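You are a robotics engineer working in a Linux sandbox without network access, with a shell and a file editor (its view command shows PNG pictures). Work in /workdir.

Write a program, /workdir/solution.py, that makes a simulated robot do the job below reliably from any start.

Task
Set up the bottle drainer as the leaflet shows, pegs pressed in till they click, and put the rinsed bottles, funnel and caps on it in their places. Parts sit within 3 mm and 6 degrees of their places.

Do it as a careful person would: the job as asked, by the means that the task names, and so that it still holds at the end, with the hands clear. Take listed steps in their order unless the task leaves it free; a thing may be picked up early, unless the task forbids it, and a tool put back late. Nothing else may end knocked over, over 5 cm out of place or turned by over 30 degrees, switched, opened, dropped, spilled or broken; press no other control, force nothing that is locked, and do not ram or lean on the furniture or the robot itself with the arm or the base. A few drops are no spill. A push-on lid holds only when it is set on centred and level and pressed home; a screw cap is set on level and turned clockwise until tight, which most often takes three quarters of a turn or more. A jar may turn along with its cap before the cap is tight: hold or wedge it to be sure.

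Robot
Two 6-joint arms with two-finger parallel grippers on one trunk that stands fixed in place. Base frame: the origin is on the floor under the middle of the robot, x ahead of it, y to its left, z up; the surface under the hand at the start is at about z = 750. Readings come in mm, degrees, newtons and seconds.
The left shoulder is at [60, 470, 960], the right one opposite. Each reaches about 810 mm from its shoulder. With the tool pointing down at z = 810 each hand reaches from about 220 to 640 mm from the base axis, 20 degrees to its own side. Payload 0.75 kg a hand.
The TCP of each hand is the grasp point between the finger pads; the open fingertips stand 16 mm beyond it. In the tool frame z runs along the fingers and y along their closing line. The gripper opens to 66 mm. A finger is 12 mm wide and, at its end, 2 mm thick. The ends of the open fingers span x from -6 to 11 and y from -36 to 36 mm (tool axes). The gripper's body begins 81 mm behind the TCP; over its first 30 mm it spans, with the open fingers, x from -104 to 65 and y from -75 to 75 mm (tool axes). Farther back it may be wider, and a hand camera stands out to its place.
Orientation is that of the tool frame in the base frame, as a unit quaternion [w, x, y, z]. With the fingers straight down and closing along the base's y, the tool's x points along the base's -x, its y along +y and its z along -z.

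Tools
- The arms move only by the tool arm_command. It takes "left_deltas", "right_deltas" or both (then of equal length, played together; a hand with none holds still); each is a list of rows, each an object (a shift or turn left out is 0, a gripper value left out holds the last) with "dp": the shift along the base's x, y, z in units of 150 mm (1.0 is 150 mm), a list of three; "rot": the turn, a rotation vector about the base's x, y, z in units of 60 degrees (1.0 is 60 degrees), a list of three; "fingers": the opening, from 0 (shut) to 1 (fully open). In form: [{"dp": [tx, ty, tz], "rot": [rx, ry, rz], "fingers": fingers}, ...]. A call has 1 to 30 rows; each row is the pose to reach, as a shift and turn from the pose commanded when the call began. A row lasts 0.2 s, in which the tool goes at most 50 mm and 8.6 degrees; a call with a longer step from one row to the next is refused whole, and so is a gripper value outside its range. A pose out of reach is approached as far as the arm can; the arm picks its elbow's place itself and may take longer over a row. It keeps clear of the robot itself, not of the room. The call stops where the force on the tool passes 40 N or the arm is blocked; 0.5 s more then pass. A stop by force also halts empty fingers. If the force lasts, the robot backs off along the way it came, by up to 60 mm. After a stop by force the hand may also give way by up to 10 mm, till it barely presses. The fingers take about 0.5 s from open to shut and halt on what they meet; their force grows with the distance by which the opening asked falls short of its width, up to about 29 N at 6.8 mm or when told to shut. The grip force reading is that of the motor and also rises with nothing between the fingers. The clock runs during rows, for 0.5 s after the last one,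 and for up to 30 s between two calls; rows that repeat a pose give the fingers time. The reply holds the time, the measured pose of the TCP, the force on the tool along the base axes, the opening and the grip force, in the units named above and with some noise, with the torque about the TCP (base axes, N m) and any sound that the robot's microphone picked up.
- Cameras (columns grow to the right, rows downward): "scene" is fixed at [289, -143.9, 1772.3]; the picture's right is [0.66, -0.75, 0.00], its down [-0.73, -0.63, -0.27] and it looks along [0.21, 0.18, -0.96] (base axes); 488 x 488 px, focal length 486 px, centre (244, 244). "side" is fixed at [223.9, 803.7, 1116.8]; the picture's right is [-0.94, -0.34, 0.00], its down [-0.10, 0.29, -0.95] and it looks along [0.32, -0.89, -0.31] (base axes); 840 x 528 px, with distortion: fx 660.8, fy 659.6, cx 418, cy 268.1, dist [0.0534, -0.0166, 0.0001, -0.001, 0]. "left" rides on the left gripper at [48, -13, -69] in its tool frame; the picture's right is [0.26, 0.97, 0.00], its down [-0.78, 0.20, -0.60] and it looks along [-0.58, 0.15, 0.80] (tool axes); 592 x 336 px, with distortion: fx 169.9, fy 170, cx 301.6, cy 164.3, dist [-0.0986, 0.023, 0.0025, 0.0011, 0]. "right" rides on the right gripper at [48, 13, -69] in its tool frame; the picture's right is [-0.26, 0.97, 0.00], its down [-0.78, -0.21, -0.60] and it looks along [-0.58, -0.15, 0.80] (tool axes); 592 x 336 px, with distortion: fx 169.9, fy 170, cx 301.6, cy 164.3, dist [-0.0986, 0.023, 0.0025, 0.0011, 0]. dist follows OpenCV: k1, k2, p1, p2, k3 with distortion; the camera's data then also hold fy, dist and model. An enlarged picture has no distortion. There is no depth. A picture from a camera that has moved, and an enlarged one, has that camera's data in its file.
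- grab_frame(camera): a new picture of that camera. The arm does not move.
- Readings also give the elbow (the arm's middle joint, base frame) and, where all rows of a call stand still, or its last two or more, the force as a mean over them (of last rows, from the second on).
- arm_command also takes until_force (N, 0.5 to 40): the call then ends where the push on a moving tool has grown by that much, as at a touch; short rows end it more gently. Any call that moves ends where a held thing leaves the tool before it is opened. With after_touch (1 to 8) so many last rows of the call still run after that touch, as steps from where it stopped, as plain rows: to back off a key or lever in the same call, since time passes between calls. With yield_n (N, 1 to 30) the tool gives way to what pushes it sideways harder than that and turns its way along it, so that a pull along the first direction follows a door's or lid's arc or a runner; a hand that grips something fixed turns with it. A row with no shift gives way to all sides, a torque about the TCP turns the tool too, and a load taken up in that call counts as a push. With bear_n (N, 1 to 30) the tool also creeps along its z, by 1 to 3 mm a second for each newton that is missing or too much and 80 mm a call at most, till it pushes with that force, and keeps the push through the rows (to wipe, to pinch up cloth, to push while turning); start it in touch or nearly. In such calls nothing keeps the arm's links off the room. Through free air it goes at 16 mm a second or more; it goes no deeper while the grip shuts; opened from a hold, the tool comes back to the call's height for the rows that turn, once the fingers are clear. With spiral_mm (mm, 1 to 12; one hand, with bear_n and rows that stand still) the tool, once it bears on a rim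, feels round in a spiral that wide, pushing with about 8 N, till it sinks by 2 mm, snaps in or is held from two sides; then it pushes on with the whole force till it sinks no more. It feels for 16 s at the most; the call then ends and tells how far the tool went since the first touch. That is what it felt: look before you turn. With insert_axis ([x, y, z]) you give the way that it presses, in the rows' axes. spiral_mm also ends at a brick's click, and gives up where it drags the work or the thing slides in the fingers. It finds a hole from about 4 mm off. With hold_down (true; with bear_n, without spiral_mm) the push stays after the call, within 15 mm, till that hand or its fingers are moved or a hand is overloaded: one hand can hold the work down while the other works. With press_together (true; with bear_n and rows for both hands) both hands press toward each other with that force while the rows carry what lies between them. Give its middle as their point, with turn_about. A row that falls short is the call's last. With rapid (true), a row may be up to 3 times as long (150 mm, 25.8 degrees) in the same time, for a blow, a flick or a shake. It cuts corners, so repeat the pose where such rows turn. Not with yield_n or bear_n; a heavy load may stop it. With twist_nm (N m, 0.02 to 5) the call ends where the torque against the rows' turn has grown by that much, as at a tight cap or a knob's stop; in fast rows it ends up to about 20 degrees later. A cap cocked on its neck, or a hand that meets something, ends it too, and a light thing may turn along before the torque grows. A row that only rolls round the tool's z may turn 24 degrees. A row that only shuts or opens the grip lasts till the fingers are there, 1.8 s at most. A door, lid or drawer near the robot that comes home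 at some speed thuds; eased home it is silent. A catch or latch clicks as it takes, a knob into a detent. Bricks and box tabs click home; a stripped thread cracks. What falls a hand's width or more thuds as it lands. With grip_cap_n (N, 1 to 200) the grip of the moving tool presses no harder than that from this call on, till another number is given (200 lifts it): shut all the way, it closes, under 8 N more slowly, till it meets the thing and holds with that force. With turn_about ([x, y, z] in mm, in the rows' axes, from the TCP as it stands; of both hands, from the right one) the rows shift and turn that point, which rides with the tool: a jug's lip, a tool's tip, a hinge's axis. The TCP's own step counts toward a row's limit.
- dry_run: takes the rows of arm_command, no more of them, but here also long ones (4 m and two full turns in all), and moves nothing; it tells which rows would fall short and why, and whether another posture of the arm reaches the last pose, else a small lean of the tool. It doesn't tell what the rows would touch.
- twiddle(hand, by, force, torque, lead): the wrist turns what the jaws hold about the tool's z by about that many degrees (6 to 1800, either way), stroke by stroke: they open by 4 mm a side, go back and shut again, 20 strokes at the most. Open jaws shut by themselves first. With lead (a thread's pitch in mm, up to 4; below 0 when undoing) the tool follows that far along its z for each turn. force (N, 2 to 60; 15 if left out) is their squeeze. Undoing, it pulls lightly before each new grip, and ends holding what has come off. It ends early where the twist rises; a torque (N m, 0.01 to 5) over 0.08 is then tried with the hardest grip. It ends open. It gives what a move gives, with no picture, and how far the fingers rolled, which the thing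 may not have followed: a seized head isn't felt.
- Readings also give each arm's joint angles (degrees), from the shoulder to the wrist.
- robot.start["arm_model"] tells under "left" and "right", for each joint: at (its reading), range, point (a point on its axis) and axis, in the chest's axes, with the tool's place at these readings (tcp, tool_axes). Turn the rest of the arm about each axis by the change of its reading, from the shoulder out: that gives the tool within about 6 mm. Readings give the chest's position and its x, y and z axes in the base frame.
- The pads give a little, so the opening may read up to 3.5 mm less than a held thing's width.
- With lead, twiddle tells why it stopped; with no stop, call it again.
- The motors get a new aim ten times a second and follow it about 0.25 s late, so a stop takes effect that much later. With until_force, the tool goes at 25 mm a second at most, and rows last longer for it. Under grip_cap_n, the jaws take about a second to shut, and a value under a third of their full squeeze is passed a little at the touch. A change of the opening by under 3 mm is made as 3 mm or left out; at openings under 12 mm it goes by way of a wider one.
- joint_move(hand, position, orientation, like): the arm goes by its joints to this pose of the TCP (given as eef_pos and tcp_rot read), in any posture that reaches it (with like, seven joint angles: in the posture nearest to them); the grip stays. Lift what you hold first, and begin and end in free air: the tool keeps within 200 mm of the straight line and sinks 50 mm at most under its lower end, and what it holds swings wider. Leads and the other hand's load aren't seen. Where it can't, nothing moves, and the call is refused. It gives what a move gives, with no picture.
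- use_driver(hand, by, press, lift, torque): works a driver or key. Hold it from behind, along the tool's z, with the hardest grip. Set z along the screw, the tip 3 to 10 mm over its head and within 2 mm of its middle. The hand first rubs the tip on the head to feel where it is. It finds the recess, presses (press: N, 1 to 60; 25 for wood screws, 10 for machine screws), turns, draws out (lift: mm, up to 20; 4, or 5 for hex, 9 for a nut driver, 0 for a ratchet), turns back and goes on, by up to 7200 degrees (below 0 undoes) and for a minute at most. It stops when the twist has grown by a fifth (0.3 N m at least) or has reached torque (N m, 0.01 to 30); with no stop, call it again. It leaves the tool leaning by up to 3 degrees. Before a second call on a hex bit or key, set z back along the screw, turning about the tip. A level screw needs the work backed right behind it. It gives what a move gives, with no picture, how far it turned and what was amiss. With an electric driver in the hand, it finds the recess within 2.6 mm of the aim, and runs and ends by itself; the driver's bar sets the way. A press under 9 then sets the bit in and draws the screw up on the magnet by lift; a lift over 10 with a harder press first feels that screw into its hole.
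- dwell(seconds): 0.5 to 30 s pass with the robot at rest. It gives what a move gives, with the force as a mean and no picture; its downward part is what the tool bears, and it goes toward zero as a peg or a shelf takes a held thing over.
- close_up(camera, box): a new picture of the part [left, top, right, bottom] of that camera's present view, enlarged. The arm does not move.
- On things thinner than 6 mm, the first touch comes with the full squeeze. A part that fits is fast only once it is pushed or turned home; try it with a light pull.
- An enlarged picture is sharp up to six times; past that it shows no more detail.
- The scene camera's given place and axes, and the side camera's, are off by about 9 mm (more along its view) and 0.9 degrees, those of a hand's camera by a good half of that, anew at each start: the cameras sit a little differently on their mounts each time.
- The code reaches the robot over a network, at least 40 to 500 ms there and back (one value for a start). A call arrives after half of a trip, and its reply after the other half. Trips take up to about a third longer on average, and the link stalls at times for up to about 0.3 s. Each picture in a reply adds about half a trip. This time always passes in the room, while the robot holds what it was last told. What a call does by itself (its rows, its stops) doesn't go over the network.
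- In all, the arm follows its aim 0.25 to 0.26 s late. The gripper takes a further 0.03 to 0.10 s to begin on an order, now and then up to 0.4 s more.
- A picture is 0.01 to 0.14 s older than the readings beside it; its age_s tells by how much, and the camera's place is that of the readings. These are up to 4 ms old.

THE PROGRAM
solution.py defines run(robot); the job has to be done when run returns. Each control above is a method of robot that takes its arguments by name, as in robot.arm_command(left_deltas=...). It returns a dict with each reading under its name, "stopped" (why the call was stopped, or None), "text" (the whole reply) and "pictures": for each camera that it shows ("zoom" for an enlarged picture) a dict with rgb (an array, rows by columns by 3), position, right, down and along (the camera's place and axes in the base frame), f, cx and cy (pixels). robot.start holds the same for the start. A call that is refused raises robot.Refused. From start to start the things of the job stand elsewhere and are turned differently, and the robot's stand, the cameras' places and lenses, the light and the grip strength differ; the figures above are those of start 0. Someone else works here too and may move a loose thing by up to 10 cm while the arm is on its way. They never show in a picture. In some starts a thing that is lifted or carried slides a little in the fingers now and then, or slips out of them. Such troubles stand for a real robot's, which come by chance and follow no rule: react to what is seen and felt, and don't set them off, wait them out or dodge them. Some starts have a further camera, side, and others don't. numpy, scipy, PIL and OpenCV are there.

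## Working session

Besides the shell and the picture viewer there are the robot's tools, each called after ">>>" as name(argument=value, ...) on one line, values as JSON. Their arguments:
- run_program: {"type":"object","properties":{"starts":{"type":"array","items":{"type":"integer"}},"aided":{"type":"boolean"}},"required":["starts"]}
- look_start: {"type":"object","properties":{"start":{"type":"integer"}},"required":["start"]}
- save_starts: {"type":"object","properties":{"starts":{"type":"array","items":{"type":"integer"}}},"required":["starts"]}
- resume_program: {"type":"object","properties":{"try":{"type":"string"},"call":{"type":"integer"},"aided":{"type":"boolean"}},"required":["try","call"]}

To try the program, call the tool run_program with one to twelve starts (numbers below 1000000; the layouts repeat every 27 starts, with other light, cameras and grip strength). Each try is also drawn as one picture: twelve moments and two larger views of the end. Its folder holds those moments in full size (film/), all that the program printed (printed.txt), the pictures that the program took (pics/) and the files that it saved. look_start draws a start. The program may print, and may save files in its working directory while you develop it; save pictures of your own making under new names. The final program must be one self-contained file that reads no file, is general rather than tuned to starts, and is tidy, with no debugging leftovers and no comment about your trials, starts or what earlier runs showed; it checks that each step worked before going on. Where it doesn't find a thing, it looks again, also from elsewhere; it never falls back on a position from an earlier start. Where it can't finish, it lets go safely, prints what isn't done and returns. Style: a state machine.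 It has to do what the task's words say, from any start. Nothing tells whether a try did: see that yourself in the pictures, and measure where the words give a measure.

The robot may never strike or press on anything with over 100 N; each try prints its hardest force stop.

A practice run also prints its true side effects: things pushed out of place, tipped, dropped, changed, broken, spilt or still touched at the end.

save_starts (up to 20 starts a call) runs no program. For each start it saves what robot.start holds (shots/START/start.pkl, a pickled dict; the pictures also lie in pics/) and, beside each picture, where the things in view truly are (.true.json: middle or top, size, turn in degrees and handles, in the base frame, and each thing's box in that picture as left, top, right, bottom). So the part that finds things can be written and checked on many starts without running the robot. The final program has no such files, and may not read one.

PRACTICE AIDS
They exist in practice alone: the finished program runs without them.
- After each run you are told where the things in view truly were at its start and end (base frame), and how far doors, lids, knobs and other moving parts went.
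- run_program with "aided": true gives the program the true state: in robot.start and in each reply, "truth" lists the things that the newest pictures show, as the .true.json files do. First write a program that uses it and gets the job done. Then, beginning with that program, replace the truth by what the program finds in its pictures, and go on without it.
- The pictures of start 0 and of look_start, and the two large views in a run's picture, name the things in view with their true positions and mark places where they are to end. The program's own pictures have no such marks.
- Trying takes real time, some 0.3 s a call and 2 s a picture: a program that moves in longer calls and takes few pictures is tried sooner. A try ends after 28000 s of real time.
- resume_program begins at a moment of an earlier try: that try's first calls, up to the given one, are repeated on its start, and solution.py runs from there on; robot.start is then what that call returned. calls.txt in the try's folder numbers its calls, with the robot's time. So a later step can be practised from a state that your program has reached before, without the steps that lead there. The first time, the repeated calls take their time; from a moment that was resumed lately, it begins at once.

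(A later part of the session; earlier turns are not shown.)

```bash
cd /workdir; cat src/g_job.py
```

```text
# ---------------------------------------------------------------- the job

STRAIGHT_DOWN = np.array([0, 0, -1.0])
SLANT = .55, -.5, -.67                                          # of the left camera's sight for an overview
HAUNTS = [(-20, 0), (-170, 0), (0, 290), (-150, 290), (0, -290), (-150, -290)]      # from the drainer's middle
MOST_TRIES, MOST_TROUBLES, MOST_REVIEWS = 8, 40, 3
WELL_SET, TOLERANCE, AMISS = (2.2, 4), (3, 6), (3.4, 5.3)       # mm and degrees


def above(height):
    return shift(0, 0, height)


class Job:
    """The state machine. Each state is a method that returns the next one."""

    def __init__(self, robot):
        self.arms = self.right, self.left = Arm(robot, 'right'), Arm(robot, 'left')
        self.right.partner, self.left.partner = self.left, self.right
        self.room = Room(leaflet())
        self.eyes = Eyes(robot, self.arms, self.room)
        self.thing = self.arm = None
        self.calibrated, self.too_far, self.drop = False, False, 0.0
        self.troubles = self.reviews = 0
        self.lost_at = np.zeros(2)

    # ---- getting about

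    def parking(self, arm):
        return arm.joints(shift(250, 590 * arm.side, 1090) @ aimed(0, 0))

    def park(self, arm):
        if np.abs(arm.q - self.parking(arm)).max() > 5:
            arm.trim = np.zeros(6)
            arm.follow(route(self.room, arm, self.parking(arm))[0] + [self.parking(arm)])

    def way_to(self, arm, q, opening=None, ahead=()):
        """Waypoints to a posture; an idle hand makes room for it and for the postures ahead."""
        if not np.isfinite(q).all():
            raise Trouble(f'the {arm.name} arm cannot reach there')
        path, spare = route(self.room, arm, q, opening)
        near = min(gap_between(arm.balls(posture), arm.partner.balls()) for posture in (q, *ahead))
        if (spare < 0 or near < 30) and not arm.partner.held:
            self.park(arm.partner)
            path, spare = route(self.room, arm, q, opening)
        if spare < -20:
            raise Trouble(f'there is no free way for the {arm.name} arm')
        arm.trim = np.zeros(6)
        return path

    def travel(self, arm, q, opening=None):
        arm.follow(self.way_to(arm, q, opening) + [q] * 3, opening)

    def approach(self, arm, tool, goal, opening=None):
        """Travels to a pose and comes to rest there, ready to go on toward a goal."""
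        path = self.way_to(arm, arm.joints(tool), opening, arm.joints(between(tool, goal, 2)))
        onward = at(goal) - at(tool)
        arm.settle(tool, 15 * onward / norm(onward), rounds=1, path=path, opening=opening)

    def station(self, watcher, postures):
        """Takes an idle hand to the first of some postures to which the way is free."""
        for q in postures[:8]:
            if np.abs(q - watcher.q).max() < 4:
                return
            path, spare = route(self.room, watcher, q, OPEN)
            if spare >= 0:
                return watcher.follow(path + [q] * 3, OPEN)
        self.park(watcher)

    # ---- handling

    def close_on(self, arm, pose, grip):
        """Slides the fingers round the thing and closes them, which brings it to the middle between them."""
        thing, tool = self.thing, pose @ grip
        arm.engaged = thing.shape
        arm.steer(tool @ shift(0, 0, -30))
        arm.steer(tool)
        if at(inv(tool) @ arm.tool())[Z] < -1.5:
            arm.steer(tool)
        if norm(at(arm.tool()) - at(tool)) > 7:
            raise Trouble(f'the fingers do not get round the {thing.name}')
        if not arm.close(thing.shape):
            raise Trouble(f'the fingers did not close on the {thing.name}')
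        arm.held, arm.grip = thing, twist(untwist(inv(arm.tool()) @ tool) * [1, 0, 1, 0, 1, 0]) @ inv(grip)
        self.arm, thing.pose, thing.seat, thing.slot, thing.fallen = arm, None, None, None, False

    def release(self, arm, distance=STANDOFF):
        """Opens the fingers and draws them back from what they are round."""
        arm.open(max(arm.opening, loose(arm.engaged)), rows=2)
        arm.held = arm.engaged = None
        arm.glide(-distance * arm.tool()[:3, Z])

    def place(self):
        return self.room.deck @ self.thing.place

    def tool_for(self, pose):
        """The tool's pose that gives the held thing a pose from its place."""
        return self.place() @ pose @ inv(self.arm.grip)

    def offset(self, point=(0, 0, 0), pose=np.eye(4)):
        """How far a point of the held thing is from where a pose from its place would have it."""
        return (carry(inv(self.place()) @ self.arm.load(), [point]) - carry(pose, [point]))[0]

    def regrip(self, arm, fit):
        """Takes from a fit how the thing sits in the fingers, and tells by how much it has slid."""
        if fit.support < SURE:
            raise Trouble(f'the {self.thing.name} is not to be made out in the fingers')
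        slide = self.thing.shape.apart(fit.pose, arm.load())
        arm.grip = inv(arm.tool()) @ fit.pose
        return slide

    def measure(self, spread=IN_HAND):
        """Finds where the deck is and how the thing sits in the fingers."""
        arm, thing = self.arm, self.thing
        if not arm.holds(thing.shape):
            raise Trouble(f'the {thing.name} has left the fingers')
        return self.regrip(arm, self.eyes.fit_held(self.eyes.compare(arm, thing, arm.load()), arm, spread))

    def centre(self, pose, point, within, spread=IN_HAND):
        """Brings the held thing to a pose from its place, till the pictures have a point of it right."""
        arm = self.arm
        for leeway in (1, 1, 1.3, 1.6, 2):
            miss = change(arm.tool(), self.tool_for(pose))
            if norm(miss[:3]) > 3.5 or norm(miss[3:]) > 1.2:
                arm.steer(self.tool_for(pose), 4)
            arm.creep(self.tool_for(pose), carry(arm.grip, [point])[0], .6 * within)
            if self.measure(spread) < 2.5 * leeway and norm(self.offset(point, pose)[:2]) < within * leeway:
                return
        raise Trouble(f'the {self.thing.name} does not come to rest over its place')

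    # ---- the states that prepare

    def start(self):
        for arm in self.arms:
            arm.rest_at(arm.q - [0, 12, 0, 0, 0, 0])
            arm.follow([self.parking(arm) - [0, 12, 0, 0, 0, 0], self.parking(arm)], OPEN)
        return self.survey

    def survey(self):
        """Finds the drainer, the trays and the parts in the scene camera's pictures."""
        for arm in self.arms:
            self.park(arm)
        if not self.eyes.find_drainer('scene'):
            arm = self.left if self.right.held else self.right
            self.station(arm, overlooks(self.room, arm, WORKPLACE[0], STRAIGHT_DOWN))
            if not self.eyes.find_drainer(arm.name):
                raise Trouble('the drainer is not to be seen')
            self.park(arm)
        self.eyes.find_parts()
        if not self.calibrated:
            return self.calibrate
        return self.draw_near if self.too_far and self.troubles < 3 else self.choose

    def calibrate(self):
        """Each hand's camera looks at the deck from several postures, which shows its arm's errors."""
        eyes, room, sightings, deck = self.eyes, self.room, [], self.room.deck
        for arm in self.arms:
            self.park(arm.partner)
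            q, _ = lookouts(room, arm, at(deck), (230, 290, 360), 42)
            postures, count = telling_postures(arm, q[self.troubles::self.troubles + 1], deck, 6), 0
            for posture in postures:
                self.travel(arm, posture, OPEN)
                doubt = 18 if count > 1 else 45
                view = eyes.look(arm.name, around(DRAINER, deck, doubt))
                fit = eyes.search_deck(view, deck, at(deck), (doubt + 10,) * 2, yaw(deck) + np.arange(-8, 9, 4),
                                       [20, 20, 15, 4, 4, 5])
                if fit.support > .85:
                    doubts = fit.doubts + np.diag([.3, .3, .3, .05, .05, .05]) ** 2
                    sightings.append((arm, arm.q, inv(view.pose) @ fit.pose, np.linalg.cholesky(inv(doubts)).T))
                    deck, misses = fit_errors(self.arms, sightings, deck)
                    count += 1
                elif len(postures) < 11:
                    postures.append(posture)
            if count < 4 or (misses > 5 + 2 * self.troubles).sum() > 1:
                raise Trouble(f'the {arm.name} camera did not see the drainer well')
        correction = deck @ inv(room.deck)
        eyes.scene = correction @ eyes.scene
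        room.move(correction)
        self.calibrated, self.too_far = True, room.deck[X, 3] + max(room.deck[Y, 3], 0) > 550
        return self.draw_near if self.too_far else self.choose

    def draw_near(self):
        """Pulls a drainer that stands at the end of the arms' reach a little nearer, by its front wall."""
        arm, room = self.right, self.room
        tilts, rolls = grid([15, 22, 30, 38, 45], [0, 180]).T
        tools = shift(np.outer(8.5 * np.sin(np.radians(tilts)) - 5.5, [0, 0, 1])) @ aimed(90, tilts, rolls)
        tools = room.deck @ shift(-93, 0, 0) @ tools @ shift(-1.5, 0, -16)
        tool = tools[np.argmin(strain(arm.joints(above(LIFT) @ tools)) + tilts / 100)]
        self.approach(arm, above(LIFT) @ tool, tool, 26)
        arm.settle(above(LIFT) @ tool, 12 * STRAIGHT_DOWN)
        arm.engaged = DRAINER
        arm.steer(tool)
        if not arm.close(DRAINER):
            raise Trouble('the fingers did not close on the wall of the drainer')
        self.too_far = False
        arm.glide(-44 * room.deck[:3, X], pace=4)
        arm.ease()
        self.release(arm)
        return self.survey

    # ---- the states that bring a part

    def choose(self):
        """Goes on with the first part of the leaflet that is not in its place."""
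        if self.arm and self.arm.held:
            return self.align if self.thing.tries < MOST_TRIES and self.troubles < MOST_TROUBLES else self.relay
        due = [thing for thing in self.room.things if not thing.done and thing.tries < MOST_TRIES
               and (thing.base is None or thing.base.done) and self.troubles < MOST_TROUBLES]
        self.thing = due[0] if due else None
        if self.thing is None:
            return self.review if self.reviews < MOST_REVIEWS else self.finish
        if self.thing.seat is not None:
            return self.fetch
        self.room.allot(self.thing)
        return self.seek if self.thing.fallen or self.thing.tries > 2 and self.thing.slot is None else self.fetch

    def seek(self):
        """Looks from three sides for a thing that has fallen, first where it is likeliest to be."""
        thing, room = self.thing, self.room
        guess, thing.pose = thing.pose, None
        spots = [] if guess is None else [carry(guess, [thing.shape.middle])[0, :2]]
        spots += sorted(room.centre + HAUNTS, key=lambda spot: norm(spot - self.lost_at))
        for spot in spots:
            for arm in self.arms:
                self.station(arm, overlooks(room, arm, spot, np.multiply(SLANT, [1, arm.side, 1])))
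            thing.pose, guess = self.eyes.find_fallen(thing, spot, guess), None
            if thing.pose is not None:
                return self.fetch
        raise Trouble(f'the {thing.name} is not to be seen')

    def fetch(self):
        """Looks at the thing from close by, takes it and lifts it."""
        thing, room = self.thing, self.room
        guess, lift = room.pose(thing), LIFT if thing.seat is None else hover_height(thing) + 8
        (_, arm, grip, _), passing = room.fetching(self.arms, thing)
        self.approach(arm, guess @ grip @ shift(0, 0, -STANDOFF), guess @ grip, roomy(thing.shape))
        fit = self.eyes.fit_loose([self.eyes.look(arm.name, around(thing.shape, guess, 12))], thing, guess)
        if fit.support < SURE:
            thing.seat, thing.slot = None, None if thing.tries else thing.slot
            raise Trouble(f'the {thing.name} is not where it was')
        self.close_on(arm, fit.pose, grip)
        arm.glide([0, 0, lift])
        return self.passing() if passing else self.align

    def passing(self):
        """The state that leads to another grip."""
        finals = [move for arm in self.arms for move in self.room.final_grips(arm, self.thing)]
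        in_the_air, by_table = regrip_costs(self.thing, Move(0, self.arm, inv(self.arm.grip)), finals)
        return self.hand_over if in_the_air < by_table else self.relay

    def hand_over(self):
        """One hand gives the thing to the other in the air."""
        thing, giver, taker = self.thing, self.arm, self.arm.partner
        first = Move(0, giver, inv(giver.grip))
        seconds = second_grips(thing.shape, first, self.room.final_grips(taker, thing))
        pose, grip = self.room.meeting(thing, first, seconds[:8])
        self.travel(giver, giver.joints(pose @ first.grip))
        tool = giver.load() @ grip
        self.approach(taker, tool @ shift(0, 0, -2 * STANDOFF), tool, roomy(thing.shape))
        taker.steer(giver.load() @ grip @ shift(0, 0, -STANDOFF), 10)
        views = [self.eyes.look(arm.name, around(thing.shape, giver.load(), 12)) for arm in (giver, taker)]
        views[0].doubt, views[1].doubt = (.3, .1), ARMS_APART
        fit = self.eyes.fit_held(views, giver)
        if self.regrip(giver, fit) > 12:
            raise Trouble(f'the {thing.name} has slid in the fingers')
        self.close_on(taker, fit.last, grip)
        self.release(giver, 2 * STANDOFF)
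        return self.align

    def relay(self):
        """Lays the thing on a free spot, for either hand to take it anew."""
        arm, thing = self.arm, self.thing
        tool, rest = self.room.relay(arm)
        self.approach(arm, above(LIFT) @ tool, tool)
        arm.settle(above(LIFT) @ tool, 12 * STRAIGHT_DOWN)
        arm.steer(tool)
        thing.pose, thing.relayed, thing.tries = rest, True, thing.tries + 1
        self.release(arm)
        return self.choose

    # ---- the states that set a part

    def align(self):
        """Brings the held thing to rest straight over its place."""
        arm, thing, room = self.arm, self.thing, self.room
        shape, hover = thing.shape, hover_height(thing)
        cost, _, grip, self.drop = room.sets(arm, thing, inv(arm.grip)[None])[0]
        if not np.isfinite(cost):
            thing.tries += 1
            return self.passing() if thing.tries % 3 else self.relay
        arm.grip = inv(grip)
        ways = np.array([self.tool_for(above(height)) for height in (hover + 12, hover / 2, self.drop)])
        self.approach(arm, ways[0], ways[-1])
        axis = carry(ways @ arm.grip, np.outer(np.linspace(0, shape.top, 4), [0, 0, 1]))
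        self.station(arm.partner, outposts(room, arm, ways, axis))
        if self.measure() > 12:
            raise Trouble(f'the {thing.name} has slid in the fingers')
        if shape is RAIL:
            return self.lay
        self.centre(above(hover), [0, 0, shape.corners[:, Z].min()], 1.0 if shape.kind == 'peg' else 2.0)
        return self.press if shape.kind == 'peg' else self.lower

    def press(self):
        """Presses a peg home, till it is heard to snap in.

        The tip goes in on the shoulder's side of the hole, since a trailing elbow and a touch both turn it outward.
        """
        arm, thing = self.arm, self.thing
        arm.sounds, point = '', at(self.place())
        inward = (at(arm.shoulder) - point) * [1, 1, 0]
        entry = shift(inward / norm(inward) * (.7 - .4 * arm.way[2])) @ self.tool_for(above(12))
        aims = arm.commands(np.r_[arm.line(arm.tool(), entry, 2), arm.line(entry, self.tool_for(above(4)), 3)])
        arm.push(np.r_[aims, aims[[-1] * 3]], point, [0] * len(aims) + [2, 3, 3])
        entered = self.offset()[Z] < 9.5
        for forces in ([6, 8, 10, 12, 12], [14, 16, 16], [18, 20, 22, 22]) if entered else ():
            if 'snap' not in arm.sounds:
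                arm.push(aims[-1], point, forces)
        arm.ease()
        if 'snap' not in arm.sounds:
            raise Trouble(f'the {thing.name} did not snap in')
        thing.clicked = True
        return self.let_go

    def lay(self):
        """Lets the rail down into its trough, a corner first."""
        arm, way = self.arm, rail_way(self.arm.side)
        self.centre(way[0], [0, 0, 0], 1.2)
        arm.steer(self.tool_for(way[1]), 3)
        tools = self.tool_for(way)
        lines = [arm.line(first, second, 2) for first, second in zip(tools[1:], tools[2:])]
        arm.follow(np.concatenate([np.r_[line, line[-1:]] for line in lines]))
        arm.push(arm.aim, at(self.place()), [1, 2, 3, 3])
        seated = self.offset()[Z] < 3.5
        arm.ease()
        if not seated:
            raise Trouble(f'the {self.thing.name} did not go down into its trough')
        return self.let_go

    def lower(self):
        """Brings a bottle, the funnel or a cap down over its peg or stud."""
        arm, thing, hover = self.arm, self.thing, hover_height(self.thing)
        for height in (hover - 24, self.drop + 40, self.drop + 12) if thing.shape is not CAP else ():
            if self.drop < height < self.offset()[Z] - 2:
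                arm.steer(self.tool_for(above(height)))
                if thing.shape.kind == 'bottle' and height == hover - 24:
                    self.measure()
                if self.offset()[Z] > height + 7 or norm(self.offset()[:2]) > 7:
                    raise Trouble(f'the {thing.name} did not go down over its peg')
        return self.set_down

    def set_down(self):
        """The last millimetres: nothing guides a bottle or a cap, so it is centred by sight."""
        arm, thing = self.arm, self.thing
        if thing.shape is CAP:
            self.centre(above(3), [0, 0, thing.shape.top], 1.0)
        elif thing.shape is not FUNNEL:
            self.centre(above(4), [0, 0, thing.shape.top], 1.0, STEADY)
        if self.offset()[Z] > self.drop + 4.5:
            arm.steer(self.tool_for(above(self.drop + 2)))
        if self.offset()[Z] > self.drop + 7:
            raise Trouble(f'the {thing.name} did not go down into its place')
        return self.let_go

    def let_go(self):
        arm, thing = self.arm, self.thing
        off = level(inv(self.place()) @ arm.load(), 0)
        thing.seat = thing.place @ (off if thing.shape.soft else np.eye(4))
        self.release(arm)
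        return self.check

    def check(self):
        """Looks at how the thing sits, now that it is let go."""
        thing, room = self.thing, self.room
        thing.done = thing.clicked
        views = self.eyes.compare(self.arm, thing, room.pose(thing))
        fit = self.eyes.fit_seated(views, thing)
        if fit.support < SURE:
            if thing.clicked:
                return self.choose
            thing.seat = None
            raise Trouble(f'the {thing.name} is not in its place')
        thing.seat = inv(room.deck) @ fit.pose
        if thing.within(WELL_SET if thing.tries < 3 and thing.shape is not FUNNEL else TOLERANCE):
            thing.done = True
            return self.choose
        thing.tries += 1
        if thing.clicked:
            return self.straighten if thing.tries < 4 else self.choose
        return self.adjust if thing.shape.soft and thing.miss()[0] < 14 and thing.tries < MOST_TRIES else self.choose

    def adjust(self):
        """Takes a bottle or cap that sits askew once more, without lifting it off its peg or stud."""
        arm, thing = self.arm, self.thing
        self.close_on(arm, self.room.pose(thing), inv(arm.grip))
        arm.glide([0, 0, 6], 3)
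        if thing.shape is not CAP:
            arm.steer(self.tool_for(above(10)), 3)
            arm.steer(self.tool_for(above(hover_height(thing) - 30)))
        self.measure()
        return self.lower

    def straighten(self):
        """Takes a peg that leans in its hole by its tip and stands it upright."""
        arm, grip = self.arm, inv(self.arm.grip)
        self.close_on(arm, self.room.pose(self.thing), above(self.thing.shape.top - 13 - grip[Z, 3]) @ grip)
        self.measure()
        arm.creep(self.tool_for(np.eye(4)), [0, 0, 0], .5)
        return self.let_go

    # ---- the states that end

    def review(self):
        """Looks over the drainer from both sides, for a part that has been shifted since it was set."""
        room, eyes = self.room, self.eyes
        self.reviews += 1
        for arm in self.arms:
            self.station(arm, overlooks(room, arm, at(room.deck), np.multiply(SLANT, [1, arm.side, 1])))
        views = eyes.compare(self.right, room.things[0], room.deck @ room.things[0].place)
        tops = [thing for thing in room.things if thing.done and not thing.clicked and thing.shape is not RAIL]
        for thing in tops:
            fit = eyes.fit_seated(views, thing)
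            if fit.support > .75:
                thing.seat = inv(room.deck) @ fit.pose
                thing.done = thing.within(AMISS)
            elif fit.support < .5 and fit.seen > 40:
                thing.seat, thing.done, thing.tries = None, False, thing.tries + 1
        return self.finish if all(thing.done for thing in tops) else self.survey

    def recover(self):
        """After a step that failed: frees the hands, then looks anew."""
        arm, thing = self.arm, self.thing
        self.troubles += 1
        if thing:
            thing.tries += 1
        if arm:
            self.lost_at = at(arm.tool())[:2]
        for hand in self.arms:
            hand.rest_at(hand.q - give(hand.q)[0])
            if hand.engaged and not (hand is arm and hand.held and not thing.clicked and hand.close(thing.shape)):
                self.release(hand)
        if thing and thing.clicked and thing.seat is None:
            thing.seat = thing.place
        found = self.room.deck is not None and self.eyes.find_drainer('scene')
        if not (arm and arm.held):
            return self.survey
        offset, hover = self.offset(), hover_height(thing)
        if norm(offset[:2]) < 60 and offset[Z] < hover + 5:
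            arm.glide([0, 0, hover + 12 - offset[Z]])
        return self.choose if found else self.survey

    def finish(self):
        for arm in self.arms:
            if arm.engaged:
                self.release(arm)
            self.park(arm)


def run(robot):
    job = Job(robot)
    state, failures = job.start, 0
    while state and failures < MOST_TROUBLES + 10:
        try:
            state = state()
        except (Trouble, robot.Refused) as trouble:
            print(f'{state.__name__}: {trouble}')
            failures += 1
            state = job.recover if failures < MOST_TROUBLES + 6 else job.finish
    undone = [thing.name for thing in job.room.things if not thing.done]
    print('Not done: ' + ', '.join(undone) if undone else 'The drainer is set up and loaded.')
```

```bash
cd /workdir; cat src/d_arm.py; cat dev/build.py; cat dev/d2.py; cat dev/d1.py
```

```text
# ---------------------------------------------------------------- the arms

LIMITS = np.array([[-160, 160], [-95, 65], [40, 160], [-166, 166], [14, 120], [-166, 166]], float)
STIFFNESS = np.array([1.2, 3.3, 4.5, .8, .8, .5])     # N m per degree
RUN_UP = np.array([1.2, 3.5, 1.5, 1.2, 1.2, 1.2])     # from how far a joint comes to rest repeatably
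NIMBLE = np.array([1, .25, 1, .5, .5, .3])            # how well a joint takes small steps
ARM_FREEDOM = np.array([1, .7, .7, 3, 2, 3, 5, 5, 7, .6, .6, .6, 1.5, 1.5, 1.5, .4, .4])
OPEN = 66.0


def links(q):
    """Frames of the six joints and of the tool, from the shoulder."""
    q = np.moveaxis(np.asarray(q, float), -1, 0)
    frames = [spin(Z, q[0])]
    for step in (spin(Y, q[1]), shift(59.55, 0, 300) @ spin(Y, q[2]), shift(0, 0, 300) @ spin(Z, q[3]),
                 spin(Y, q[4]), spin(Z, q[5]), shift(0, 0, 199.74)):
        frames.append(frames[-1] @ step)
    return frames


def angles(tool):
    """Joint angles for a tool pose from the shoulder: elbow up, wrist bent forward. NaN if out of reach."""
    wrist = at(tool) - 199.74 * tool[..., :3, Z]
    upper, offset = np.hypot(59.55, 300), np.arctan2(59.55, 300)
    cosine = (norm(wrist) ** 2 - upper ** 2 - 300 ** 2) / (600 * upper)
    bend = np.arccos(np.where(np.abs(cosine) < 1, cosine, np.nan))
    lean = np.arctan2(norm(wrist[..., :2]), wrist[..., Z]) - np.arctan2(300 * np.sin(bend), upper + 300 * cosine)
    q = np.degrees([np.arctan2(wrist[..., Y], wrist[..., X]), lean - offset, bend + offset])
    m = spin(Y, -q[1] - q[2]) @ spin(Z, -q[0]) @ tool
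    hand = np.degrees([np.arctan2(m[..., Y, Z], m[..., X, Z]), np.arccos(np.clip(m[..., Z, Z], -1, 1)),
                       np.arctan2(m[..., Z, Y], -m[..., Z, X])])
    return np.moveaxis(np.concatenate([q, hand]), 0, -1)


def torques(q, point, force, joints=6):
    """Joint torques in N m from a force at a point, which is given from the shoulder."""
    frames = links(q)
    return np.array([np.cross(point - at(frame), force) @ frame[:3, axis] / 1000 * (k < joints)
                     for k, (frame, axis) in enumerate(zip(frames, (Z, Y, Y, Z, Y, Z)))])


def give(q):
    """By how much the joints sag under the arm's weight, and by how much their friction lets them trail."""
    frames = links(q)
    loads = ((at(frames[2]), 6.5, 2), (at(frames[3]), 5.5, 3), (carry(frames[6], [[-5, 0, -90]])[0], 6.5, 6))
    torque = sum(torques(q, point, [0, 0, -weight], joints) for point, weight, joints in loads)
    return (torque * [0, .18, .075, .67, .25, 5] + [0, .11, .146, 0, -.07, 0],
            np.abs(torque) * [0, .075, 0, 0, 0, 0] + [.15, .58, .3, .1, .18, .1])


def hand_balls(side, opening):
    """The gripper as balls (x, y, z, radius) in the tool frame."""
    balls = []
    for z in (14.5, 12, 9, 5, 0, -6, -13, -22, -33, -45, -57):
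        low, high, thick = (np.interp(-z, [-16, 0, 45, 60], values) for values in
                            ([-4, -8, -26, -23], [7, 11, 26, 23], [2, 8, 27, 22]))
        radius = thick / 2
        for x in np.linspace(low + radius, high - radius, int((high - low) / thick) + 1):
            balls += [(x, way * (opening / 2 + radius), z, radius) for way in (1, -1)]
    balls += list(grid([-32, -10, 12], np.linspace(-63, 63, 8), [-81], [14]))
    balls += [(52, -13 * side, -78, 15), (32, -8 * side, -83, 9), (-100, 0, -112, 27), (-68, 0, -122, 18),
              (-45, 0, -120, 18), (-8, 0, -115, 33), (0, 0, -150, 30), (0, 0, -180, 36), (0, 0, -205, 36)]
    return np.array(balls, float)


def carry_balls(pose, balls):
    centres = carry(pose, balls[:, :3])
    return np.concatenate([centres, np.broadcast_to(balls[:, 3:], centres.shape[:-1] + (1,))], -1)


class Arm:
    """One arm. Joint angles are as they are read; poses are the true ones, after calibration."""

    def __init__(self, robot, name):
        self.robot, self.name, self.side = robot, name, 1 if name == 'left' else -1
        self.shoulder = shift(60, 470 * self.side, 960)
        self.errors = 0 * ARM_FREEDOM   # of the joints (6), the camera's mount (6) and the base (5)
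        self.sounds, self.partner = '', None
        self.read(robot.start)
        self.mount = inv(self.shoulder @ links(self.q)[-1]) @ camera_pose(robot.start['pictures'][name])
        self.mount[:3, 3] = 47.7, -12.65 * self.side, -69.3
        self.aim, self.way, self.trim = self.q.copy(), np.zeros(6), np.zeros(6)
        self.engaged = None             # the shape that the fingers are round
        self.held = self.grip = None    # the thing in the fingers and its pose in the tool frame

    def read(self, reply):
        self.reply = reply
        self.sounds += ' '.join(line for line in reply['text'].splitlines() if line.startswith('heard'))
        self.opening = reply[self.name + '_opening']
        q = np.array(reply[self.name + '_joint angles'])[[0, 1, 3, 4, 5, 6]]
        q[[0, 3, 5]] *= -self.side
        tool = shift(reply[self.name + '_eef_pos'])
        tool[:3, :3] = Rotation.from_quat(np.roll(reply[self.name + '_tcp_rot'], -1)).as_matrix()
        poses = self.shoulder @ links(q + np.r_[np.zeros((1, 6)), .01 * np.eye(6)])[-1]
        misses = change(poses, tool) / [.1, .1, .1, .06, .06, .06]
        slope = (misses[0] - misses[1:]) / .01
        self.q = q + np.linalg.solve(slope @ slope.T + np.eye(6) / .06 ** 2, slope @ misses[0])

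    def base(self, errors):
        return self.shoulder @ twist([*errors[12:], 0])

    def frames(self, q, errors=None):
        errors = self.errors if errors is None else errors
        base = self.base(errors)
        return [base @ frame for frame in links(q + errors[:6])]

    def tool(self, q=None):
        return self.frames(self.q if q is None else q)[-1]

    def load(self):
        """The pose of the held thing."""
        return self.tool() @ self.grip

    def camera(self, q=None, errors=None):
        errors = self.errors if errors is None else errors
        return self.frames(self.q if q is None else q, errors)[-1] @ self.mount @ twist(errors[6:12])

    def joints(self, tool):
        return angles(inv(self.base(self.errors)) @ tool) - self.errors[:6]

    def balls(self, q=None, opening=None, load=True):
        """The hand, what it holds and the forearm as balls in the world."""
        frames = self.frames(self.q if q is None else q)
        hand = hand_balls(self.side, self.opening if opening is None else opening)
        if load and self.held:
            hand = np.r_[hand, carry_balls(self.grip, self.held.shape.balls)]
        forearm = grid([0], [0], np.arange(-300, -20, 45), [34])
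        return np.concatenate([carry_balls(frames[-1], hand), carry_balls(frames[3], forearm)], -2)

    def send(self, path, opening=None, **options):
        """Commands a list of joint angles, in as many rows as they need."""
        rows = [self.aim]
        for q in path:
            for count in range(1, 200):
                part = np.linspace(rows[-1], q, count + 1)
                poses = links(part)[-1]
                steps = change(poses[:-1], poses[1:])
                if norm(steps[:, :3]).max() < 48 and norm(steps[:, 3:]).max() < 8.3:
                    break
            rows += list(part[1:])
        grip = {} if opening is None else {'fingers': float(np.clip(opening / OPEN, 0, 1))}
        while len(rows) > 1:
            poses = links(rows[:31])[-1]
            steps = change(poses[0], poses[1:])
            count = int(np.cumprod(norm(steps[:, 3:]) < 168).sum())
            deltas = [dict(grip, dp=list(step[:3] / 150), rot=list(step[3:] / 60)) for step in steps[:count]]
            reply = self.robot.arm_command(**{self.name + '_deltas': deltas}, **options)
            rows = rows[count:]
            self.aim = rows[0]
            for arm in (self, self.partner):
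                arm.read(reply)
            if reply['stopped'] or np.abs(self.q - self.aim - give(self.q)[0]).max() > 8:
                raise Trouble(f'the {self.name} arm did not get there: {reply["stopped"] or "it fell short"}')

    def rest_at(self, q):
        """Gives the arm an absolute aim, since a call that ends short leaves the last one unknown."""
        tool = self.shoulder @ links(q)[-1]
        like = np.insert(q * [-self.side, 1, 1, -self.side, 1, -self.side], 2, 0)
        turn = np.roll(Rotation.from_matrix(tool[:3, :3]).as_quat(), 1)
        self.aim, self.way, self.trim = q.copy(), np.zeros(6), np.zeros(6)
        try:
            self.read(self.robot.joint_move(hand=self.name, position=list(at(tool)), orientation=list(turn),
                                            like=list(like)))
        except self.robot.Refused:
            self.aim = self.q.copy()

    def command(self, q):
        sag, trail = give(q)
        return q - sag + trail * self.way - self.trim

    def commands(self, path):
        """What takes the joints along a path, making up for sag and friction."""
        commands, last = [], self.q + self.aim - self.command(self.q)
        for q in path:
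            self.way = np.clip(self.way + (q - last) / .15, -1, 1)
            commands.append(self.command(q))
            last = q
        return np.array(commands)

    def follow(self, path, opening=None):
        self.send(self.commands(path), opening)

    def line(self, start, goal, pace):
        """Joint angles along a straight line of the tool, pace mm apart."""
        path = self.joints(between(start, goal, int(norm(at(goal) - at(start)) / pace) + 1))
        if not np.isfinite(path).all() or np.abs(np.diff(np.r_[[self.q], path], axis=0)).max() > 45:
            raise Trouble(f'the {self.name} arm cannot go straight there')
        return path

    def glide(self, offset, pace=8.0):
        """Shifts the tool along a straight line."""
        self.follow(self.line(self.tool(), shift(offset) @ self.tool(), pace))

    def steer(self, tool, pace=6.0):
        """Goes straight on to a pose, and notes by how much the joints miss it."""
        path = self.line(self.tool(), tool, pace)
        self.follow(np.r_[path, path[-1:]])
        self.trim = self.trim + .5 * np.clip(self.q - path[-1], -1, 1)

    def settle(self, tool, onward, within=1.2, rounds=2, path=(), opening=None):
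        """Brings the tool to rest at a pose, each joint arriving the way that it has to go on."""
        q, ahead = self.joints(tool), self.joints(shift(onward) @ tool)
        if not np.isfinite(q + ahead).all():
            raise Trouble(f'the {self.name} arm cannot reach there')
        way = np.where(np.abs(ahead - q) > .1, np.sign(ahead - q), 1.0)
        back = -way * RUN_UP
        away = at(self.tool(q + back + 2 * give(q)[1] * way)) - at(tool)
        back += (q - ahead) * max(0, (away @ onward / norm(onward) + 3) / norm(onward))
        for _ in range(rounds):
            self.way = way
            aim = self.command(q)
            path = [waypoint - give(waypoint)[0] for waypoint in path]
            self.send(path + [aim + back * k / 6 for k in (6, 6, 5, 4, 3, 2, 1, 0, 0)], opening)
            self.trim = self.trim + .6 * np.clip(self.q - q, -1.5, 1.5)
            path = ()
            if norm(at(self.tool()) - at(tool)) < within:
                break

    def creep(self, tool, point, within=.6, rounds=6):
        """Nudges the joints till a point in the tool frame is straight over or under where a tool pose has it."""
        weight = np.array([1, 1, .15, .6, .6, .3]) ** 2
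        for _ in range(rounds):
            poses = self.tool(self.q + np.r_[np.zeros((1, 6)), .01 * np.eye(6)])
            misses = change(poses @ shift(point), tool @ shift(point))
            if norm(misses[0, :2]) < within:
                break
            slope = (misses[0] - misses[1:]) / .01
            step = np.linalg.solve(slope * weight @ slope.T + np.diag((1.2 / NIMBLE) ** 2), slope * weight @ misses[0])
            step[1] = max(step[1], 0)
            way = np.clip(self.way + step / .1, -1, 1)
            nudge, self.way = .8 * step + .7 * give(self.q)[1] * (way - self.way), way
            self.send([self.aim + nudge] * 2)
        self.trim = self.trim + self.command(self.q) - self.aim

    def push(self, aims, point, forces):
        """Commands joint angles together with the deflections that press down at a point."""
        per_newton = torques(self.q + self.errors[:6], point - at(self.shoulder), [0, 0, -1]) / STIFFNESS
        self.send(aims + np.outer(forces, per_newton))

    def ease(self):
        """Stops pressing."""
        self.way, self.trim = np.zeros(6), np.zeros(6)
        self.send(np.linspace(self.aim, self.command(self.q), 4)[1:])

    def open(self, opening, rows=1):
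        self.send([self.aim] * rows, opening)

    def close(self, shape):
        """Closes the fingers, gently on a soft thing, and tells whether they hold it."""
        self.send([self.aim], 0, grip_cap_n=14 if shape.soft else 200)
        return self.holds(shape)

    def holds(self, shape):
        least, most = (-9, .3) if shape.soft else (-5, 3)
        return least < self.opening - shape.width < most

    def squeeze(self, shape, pose):
        """How the fingers flatten a soft thing at a pose, in the thing's frame."""
        grip = inv(self.tool()) @ pose
        return inv(grip) @ np.diag([1, min(1, (self.opening + 1.2) / shape.width) if shape.soft else 1, 1, 1]) @ grip
"""python build.py [dev files...] [@RUN:CALL]  -> solution.py"""
import sys,glob,pickle,base64,zlib
src=''.join(open(f).read() for f in sorted(glob.glob('/workdir/src/[a-z]_*.py')))
for f in sys.argv[1:]:
    if f[0]=='@':
        run,call=f[1:].split(':'); L=pickle.load(open(glob.glob(f'/workdir/runs/{run}*')[0]+'/log.pkl','rb'))
        src+=f'\nG.resume=({int(call)},pickle.loads(__import__("zlib").decompress(__import__("base64").b64decode({base64.b64encode(zlib.compress(pickle.dumps(L["states"][int(call)])))!r}))))\n'
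    else: src+='\n\n'+open('/workdir/dev/'+f).read()
open('/workdir/solution.py','w').write(src.rstrip()+'\n'); compile(src,'solution.py','exec'); print(len(src.splitlines()),'lines')
from replay import *
import re
CAPS=[(101,747,(-37,-58,8)),(83,939,(25,-42,8)),(92,648,(-129,-132,-12)),(104,582,(-62,-35,22)),(96,996,(-22,-106,14))]
if __name__=='__main__':
  ims=[]
  for s,n,p in CAPS:
    L=getlog(f'026_start{s}'); D=L['states'][max(k for k in L['states'] if k<=n)]['deck']; P=carry(D,[p])[0]
    ids=[i for i,v in enumerate(L['views']) if v['n']>n]; pick=[]
    for cam in ('scene','left','right'):
        c=[]
        for i in ids[:26]:
            if L['views'][i]['camera']==cam:
                v=mkview(L,i); u,d=v.project(P[None])
                if v.shows(u,d)[0]: c.append((v.lens[0,0]/d[0],i))
        if c: pick.append(max(c)[1])
    for i in pick+[None]*(3-len(pick)):
        if i is None: ims.append(np.zeros((200,200,3),np.uint8)); continue
        v=mkview(L,i); u,d=v.project(P[None]); r=int(45*v.lens[0,0]/d[0]); im=cv2.getRectSubPix(v.raw,(2*r,2*r),tuple(u[0])); im=cv2.resize(im,(240,240),interpolation=cv2.INTER_CUBIC); cv2.putText(im,f'{s} {v.camera} {i} {r/45:.1f}',(3,14),0,.5,(255,0,0),1); ims.append(im)
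  save('/workdir/v/log.png',tile(ims,6))
from replay import *
import re
def fallen(s,n,run='026'):
    """world at the first fetch after call n"""
    L=getlog(f'{run}_start{s}'); k=min(int(m) for m in re.findall(r'\[(\d+) \d+\] == fetch',open(glob.glob(f'/workdir/runs/{run}_start{s}')[0]+'/trace.txt').read()) if int(m)>n); j=world(L,k+1,s); j.L=L; j.k=k
    for t in j.room.things: t.relayed,t.fallen=L['states'][k]['flags'][t.name]
    i=max(i for i,v in enumerate(L['views']) if v['n']<=k); pose_arms(j,L,i); j.last=i
    return j
CASES=[(101,99),(63,69),(83,88),(86,88),(92,135),(81,227),(100,228),(103,367),(71,290),(101,747),(96,996),(83,939)]
if __name__=='__main__':
    ims=[]
    for s,n in CASES:
        j=fallen(s,n); t=j.thing; v=mkview(j.L,j.last-2)
        print(s,n,j.k,t.name,(carry(inv(j.room.deck)@t.pose,[t.shape.middle])).round(),t.pose[:3,Z].round(2),v.camera)
        u=v.project(carry(t.pose,[t.shape.middle]))[0][0]; im=draw(v,[(t.shape,t.pose,(255,0,0))],1.5); c=(u*1.5).astype(int); c=np.clip(c,[185,150],np.array(im.shape[1::-1])-[185,150])
        im=np.ascontiguousarray(im[c[1]-150:c[1]+150,c[0]-185:c[0]+185]); cv2.putText(im,f'{s} {t.name}',(3,14),0,.5,(255,255,0),1); ims.append(im)
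    save('/workdir/v/log.png',tile(ims,4))
```

```bash
cd /workdir; cat src/b_shapes.py | sed -n 1,210p
```

```text
# ---------------------------------------------------------------- the things

TABLE, DECK, TRAY = 750.0, 770.5, 754.0
HUES = {'teal': (180, 16, .2), 'green': (108, 30, .17), 'orange': (21.5, 7, .36), 'pink': (347, 15, .2),
        'purple': (277, 28, .15), 'yellow': (46.5, 8, .46), 'red': (7, 12, .3), 'blue': (220, 14, .2)}


def likeness(rgb, colour):
    """How well white-balanced pixels match a colour, from 0 to 1."""
    hue, strength, value = np.moveaxis(cv2.cvtColor(rgb, cv2.COLOR_RGB2HSV), -1, 0)
    if colour == 'white':
        return ramp(strength, .34, .22) * ramp(value, .42, .56)
    if colour == 'pale':
        return ramp(strength, .45, .3) * (.6 * ramp(value, .16, .28) + .4 * ramp(value, .5, .8))
    if colour == 'grey':
        return ramp(strength, .36, .2) * ramp(value, .1, .18) * ramp(value, .82, .68)
    if colour == 'black':
        return ramp(strength, .42, .3) * ramp(value, .55, .42)
    middle, width, pale = HUES[colour]
    off = np.abs((hue - middle + 180) % 360 - 180)
    return ramp(off, 1.3 * width, .7 * width) * ramp(strength, pale - .06, pale + .06) * ramp(value, .1, .18)


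class Solid:
    """A box whose upright edges are rounded, as an obstacle."""

    def __init__(self, pose, half, radius=0.0):
        self.pose, self.half, self.radius = pose, np.array(half, float), radius

    def placed(self, pose):
        return Solid(pose @ self.pose, self.half, self.radius)

    def distance(self, points):
        over = np.abs((points - at(self.pose)) @ self.pose[:3, :3]) - self.half
        x, y, z = over[..., X] + self.radius, over[..., Y] + self.radius, over[..., Z]
        side = np.hypot(np.maximum(x, 0), np.maximum(y, 0)) + np.minimum(np.maximum(x, y), 0) - self.radius
        return np.hypot(np.maximum(side, 0), np.maximum(z, 0)) + np.minimum(np.maximum(side, z), 0)


def block(xs, ys, zs):
    limits = np.array([xs, ys, zs], float)
    return Solid(shift(limits.mean(1)), (limits[:, 1] - limits[:, 0]) / 2)


def open_box(x, y, wall, low, floor, rim):
    solids = [block((-x, x), (-y, y), (low, floor))]
    for way in (1, -1):
        solids.append(block(sorted((way * x, way * (x - wall))), (-y, y), (low, rim)))
        solids.append(block((-x, x), sorted((way * y, way * (y - wall))), (low, rim)))
    return solids


class Piece:
    """A convex body, given by cross-sections (height, half depth, half width, squareness)."""

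    def __init__(self, sections, y=0.0):
        angle = np.radians(np.arange(0, 360, 7.5))
        circle = np.c_[np.cos(angle), np.sin(angle)]
        rings = [np.c_[circle / np.linalg.norm(circle, power, axis=1)[:, None] * [a, b] + [0, y], z + 0 * angle]
                 for z, a, b, power in sections]
        self.corners = np.concatenate(rings)
        self.solids, self.balls = [], []
        for low, high in zip(sections, sections[1:]):
            cuts = np.linspace(low, high, 2 + int(abs(high[2] - low[2]) // 7))
            for (z0, a0, b0, _), (z1, a1, b1, power) in zip(cuts, cuts[1:]):
                a, b = max(a0, a1), max(b0, b1)
                self.solids.append(Solid(shift(0, y, (z0 + z1) / 2), (a, b, (z1 - z0) / 2), a * min(1, 2.2 / power)))
        heights, depths, widths = np.array(sections, float).T[:3]
        for z in np.linspace(heights[0], heights[-1], 2 + int(np.ptp(heights) // 7)):
            a, b = np.interp(z, heights, depths), np.interp(z, heights, widths)
            size = min(a, 4.0)
            count = 1 if b < 6 else int(b // 2) + 4
            turn = np.arange(count) * 2 * np.pi / count
            size = a if count == 1 else size
            height = np.clip(z, heights[0] + size, max(heights[-1] - size, heights[0] + size))
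            self.balls += [((a - size) * np.cos(t), y + (b - size) * np.sin(t), height, size) for t in turn]


class Slab:
    """A box. Unless it is whole, it is recognised by its top face."""

    def __init__(self, half_x, half_y, low, high, whole=False):
        xs, ys = np.linspace(-half_x, half_x, 9), np.linspace(-half_y, half_y, 13)
        zs = [low, high] if whole else [high]
        self.corners = np.r_[grid(xs, ys[[0, -1]], zs), grid(xs[[0, -1]], ys, zs)]
        self.solids = [block((-half_x, half_x), (-half_y, half_y), (low, high))]
        self.balls = grid([5 - half_x, half_x - 5], np.linspace(5 - half_y, half_y - 5, 21), [low + 5], [5])


def turned(*profile, y=0.0):
    return Piece([(z, radius, radius, 2) for z, radius in profile], y)


class Shape:
    """A thing's form. Its z points up when it is in its place; turns are those that leave it the same.

    marks are level edges within its contour: points, and directions from the light side to the dark one.
    """

    def __init__(self, kind, pieces, turns, width=0.0, marks=None):
        self.kind, self.pieces, self.width, self.marks = kind, pieces, width, marks
        self.size_doubt = {'bottle': .015, 'cap': .015, 'funnel': .01, 'peg': .01, 'rail': .005}.get(kind, 0)
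        self.turns = spin(Z, np.arange(turns) * 360.0 / turns)
        self.round, self.soft = turns > 2, kind in ('bottle', 'cap')
        self.solids = [solid for piece in pieces for solid in piece.solids]
        self.balls = np.concatenate([piece.balls for piece in pieces])
        self.corners = np.concatenate([piece.corners for piece in pieces])
        self.top = self.corners[:, Z].max()
        self.middle = (self.corners.min(0) + self.corners.max(0)) / 2

    def apart(self, first, second):
        """How far the thing's surface moves at most from one pose to another."""
        return norm(carry(first, self.corners) - carry(second, self.corners)).max()

    def labelled(self, points):
        """Which of some points on the surface a label may cover."""
        return ((self.kind == 'bottle') & (points[:, Z] > 32) & (points[:, Z] < self.top - 9)
                & (np.abs(points[:, Y]) < .4 * self.width))


def ring_marks(centre, radius, way, count=16):
    out = spin(Z, np.arange(count) * 360 / count)[:, :3, X]
    return np.c_[centre + radius * out, way * out]


def peg(length):
    return Shape('peg', [turned((-12, 2.8), (-10, 3.9), (0, 3.9)), turned((0, 8), (3, 8), (6.5, 4.6)),
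                         turned((6, 4.6), (length - 4.5, 4.6), (length, 2.7))], 24, 9)


def bottle(length, depth, width):
    a, b = depth / 2, width / 2
    body = Piece([(12.4, 11.5, 11.5, 2), (18.7, a - 1, b - 3.6, 2.3), (27, a, b, 2.7),
                  (length - 2, a, b, 2.7), (length, a - 2, b - 2, 2.7)])
    return Shape('bottle', [turned((0, 11.5), (13, 11.5)), body], 2, width)


def deck_marks():
    """The edges of the print on the deck."""
    rings = [ring_marks(hole, radius, way) for hole in HOLES for radius, way in ((10.2, -1), (8, 1), (4.4, -1))]
    lines = [grid(np.linspace(-32, 80, 10), [y - 2 * way], [0], [0], [way], [0])
             for y in np.outer([1, -1], [27.8, 41, 54.2]).ravel() for way in (1, -1)]
    return np.concatenate(rings + lines)


def rail_marks():
    """The long edges of the rail's top."""
    return np.concatenate([grid([16.8 * way], np.arange(-105, 106, 5), [RAIL_HEIGHT], [way], [0], [0])
                           for way in (1, -1)])


HOLES = grid([58, -8], [82, 0, -82], [0])
STUDS = [88.0, 44.0, 0.0, -44.0, -88.0]
TROUGH_X, TROUGH_DEPTH, RAIL_HEIGHT = -70.0, 8.0, 16.0
DRAINER = Shape('drainer', [Slab(98.2, 128.2, 0, 5)], 1, 11, deck_marks())
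LONG_PEG, SHORT_PEG = peg(132), peg(96)
BIG_BOTTLE, SMALL_BOTTLE = bottle(121, 34.4, 48), bottle(85, 31.4, 40)
FUNNEL = Shape('funnel', [turned((0, 28.5), (6, 28.5), (38, 9)), turned((37, 9), (66, 9))], 24, 18)
CAP = Shape('cap', [turned((0, 14.7), (16.5, 14.7), (18, 13.3))], 24, 29.5, ring_marks([0, 0, 18], 13.3, 1, 56))
RAIL = Shape('rail', [Slab(16.8, 109.8, 0, RAIL_HEIGHT, whole=True)]
             + [turned((16, 7), (26, 7), (29, 5), y=y) for y in STUDS], 2, 14, rail_marks())
HOLDER = Shape('holder', [Slab(13, 118, -16, 0)], 2)
PARTS_TRAY = Shape('tray', [Slab(104, 131, -12, 0)], 2)
BOTTLE_TRAY = Shape('tray', [Slab(154, 123, -12, 0)], 2)
TRAY_RIM, HOLDER_TOP, MOUTH_HEIGHT = 766.0, 770.0, 14.0


class Thing:
    """A part of the job.

    place is where it belongs on the deck, on top of base, and seat where it was put there. While it is loose,
    pose is where it lies, and slot a peg's spot along the holder.
    """

    def __init__(self, name, shape, colour, place, base=None):
        self.name, self.shape, self.colour, self.place, self.base = name, shape, colour, place, base
        self.pose = self.seat = self.slot = None
        self.done = self.clicked = self.relayed = self.fallen = False
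        self.tries = 0

    def miss(self):
        """How far the seat is from the place, in mm and in degrees."""
        off = inv(self.place) @ self.seat
        ends = np.outer([0, self.shape.top], [0, 0, 1])
        turn = np.degrees(np.arccos(min(off[Z, Z], 1)))
        if not self.shape.round:
            turn = norm(untwist(off @ self.shape.turns)[:, 3:]).min()
        return norm(carry(off, ends) - ends).max(), turn

    def within(self, limits):
        return bool(np.less(self.miss(), limits).all())


def leaflet():
    """The parts in the order of the leaflet."""
    sides = 'left', 'middle', 'right'
    back = [Thing(f'{side} long peg', LONG_PEG, 'teal', shift(hole)) for side, hole in zip(sides, HOLES[:3])]
    front = [Thing(f'{side} short peg', SHORT_PEG, 'grey', shift(hole)) for side, hole in zip(sides, HOLES[3:])]
    for k, thing in enumerate(back + front):
        thing.slot = 100.0 - 40 * k
    rail = Thing('cap rail', RAIL, 'teal', shift(TROUGH_X, 0, -TROUGH_DEPTH))
    things = back + [rail] + front + [Thing('funnel', FUNNEL, 'red', back[1].place, back[1])]
    for colour, shape, base in (('green', BIG_BOTTLE, back[2]), ('pink', BIG_BOTTLE, back[0]),
                                ('purple', SMALL_BOTTLE, front[1]), ('orange', SMALL_BOTTLE, front[0]),
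                                ('yellow', SMALL_BOTTLE, front[2])):
        things.append(Thing(f'{colour} bottle', shape, colour, base.place @ shift(0, 0, MOUTH_HEIGHT), base))
    return things + [Thing(f'cap {k + 1}', CAP, 'pale', rail.place @ shift(0, y, RAIL_HEIGHT), rail)
                     for k, y in enumerate(STUDS)]
```

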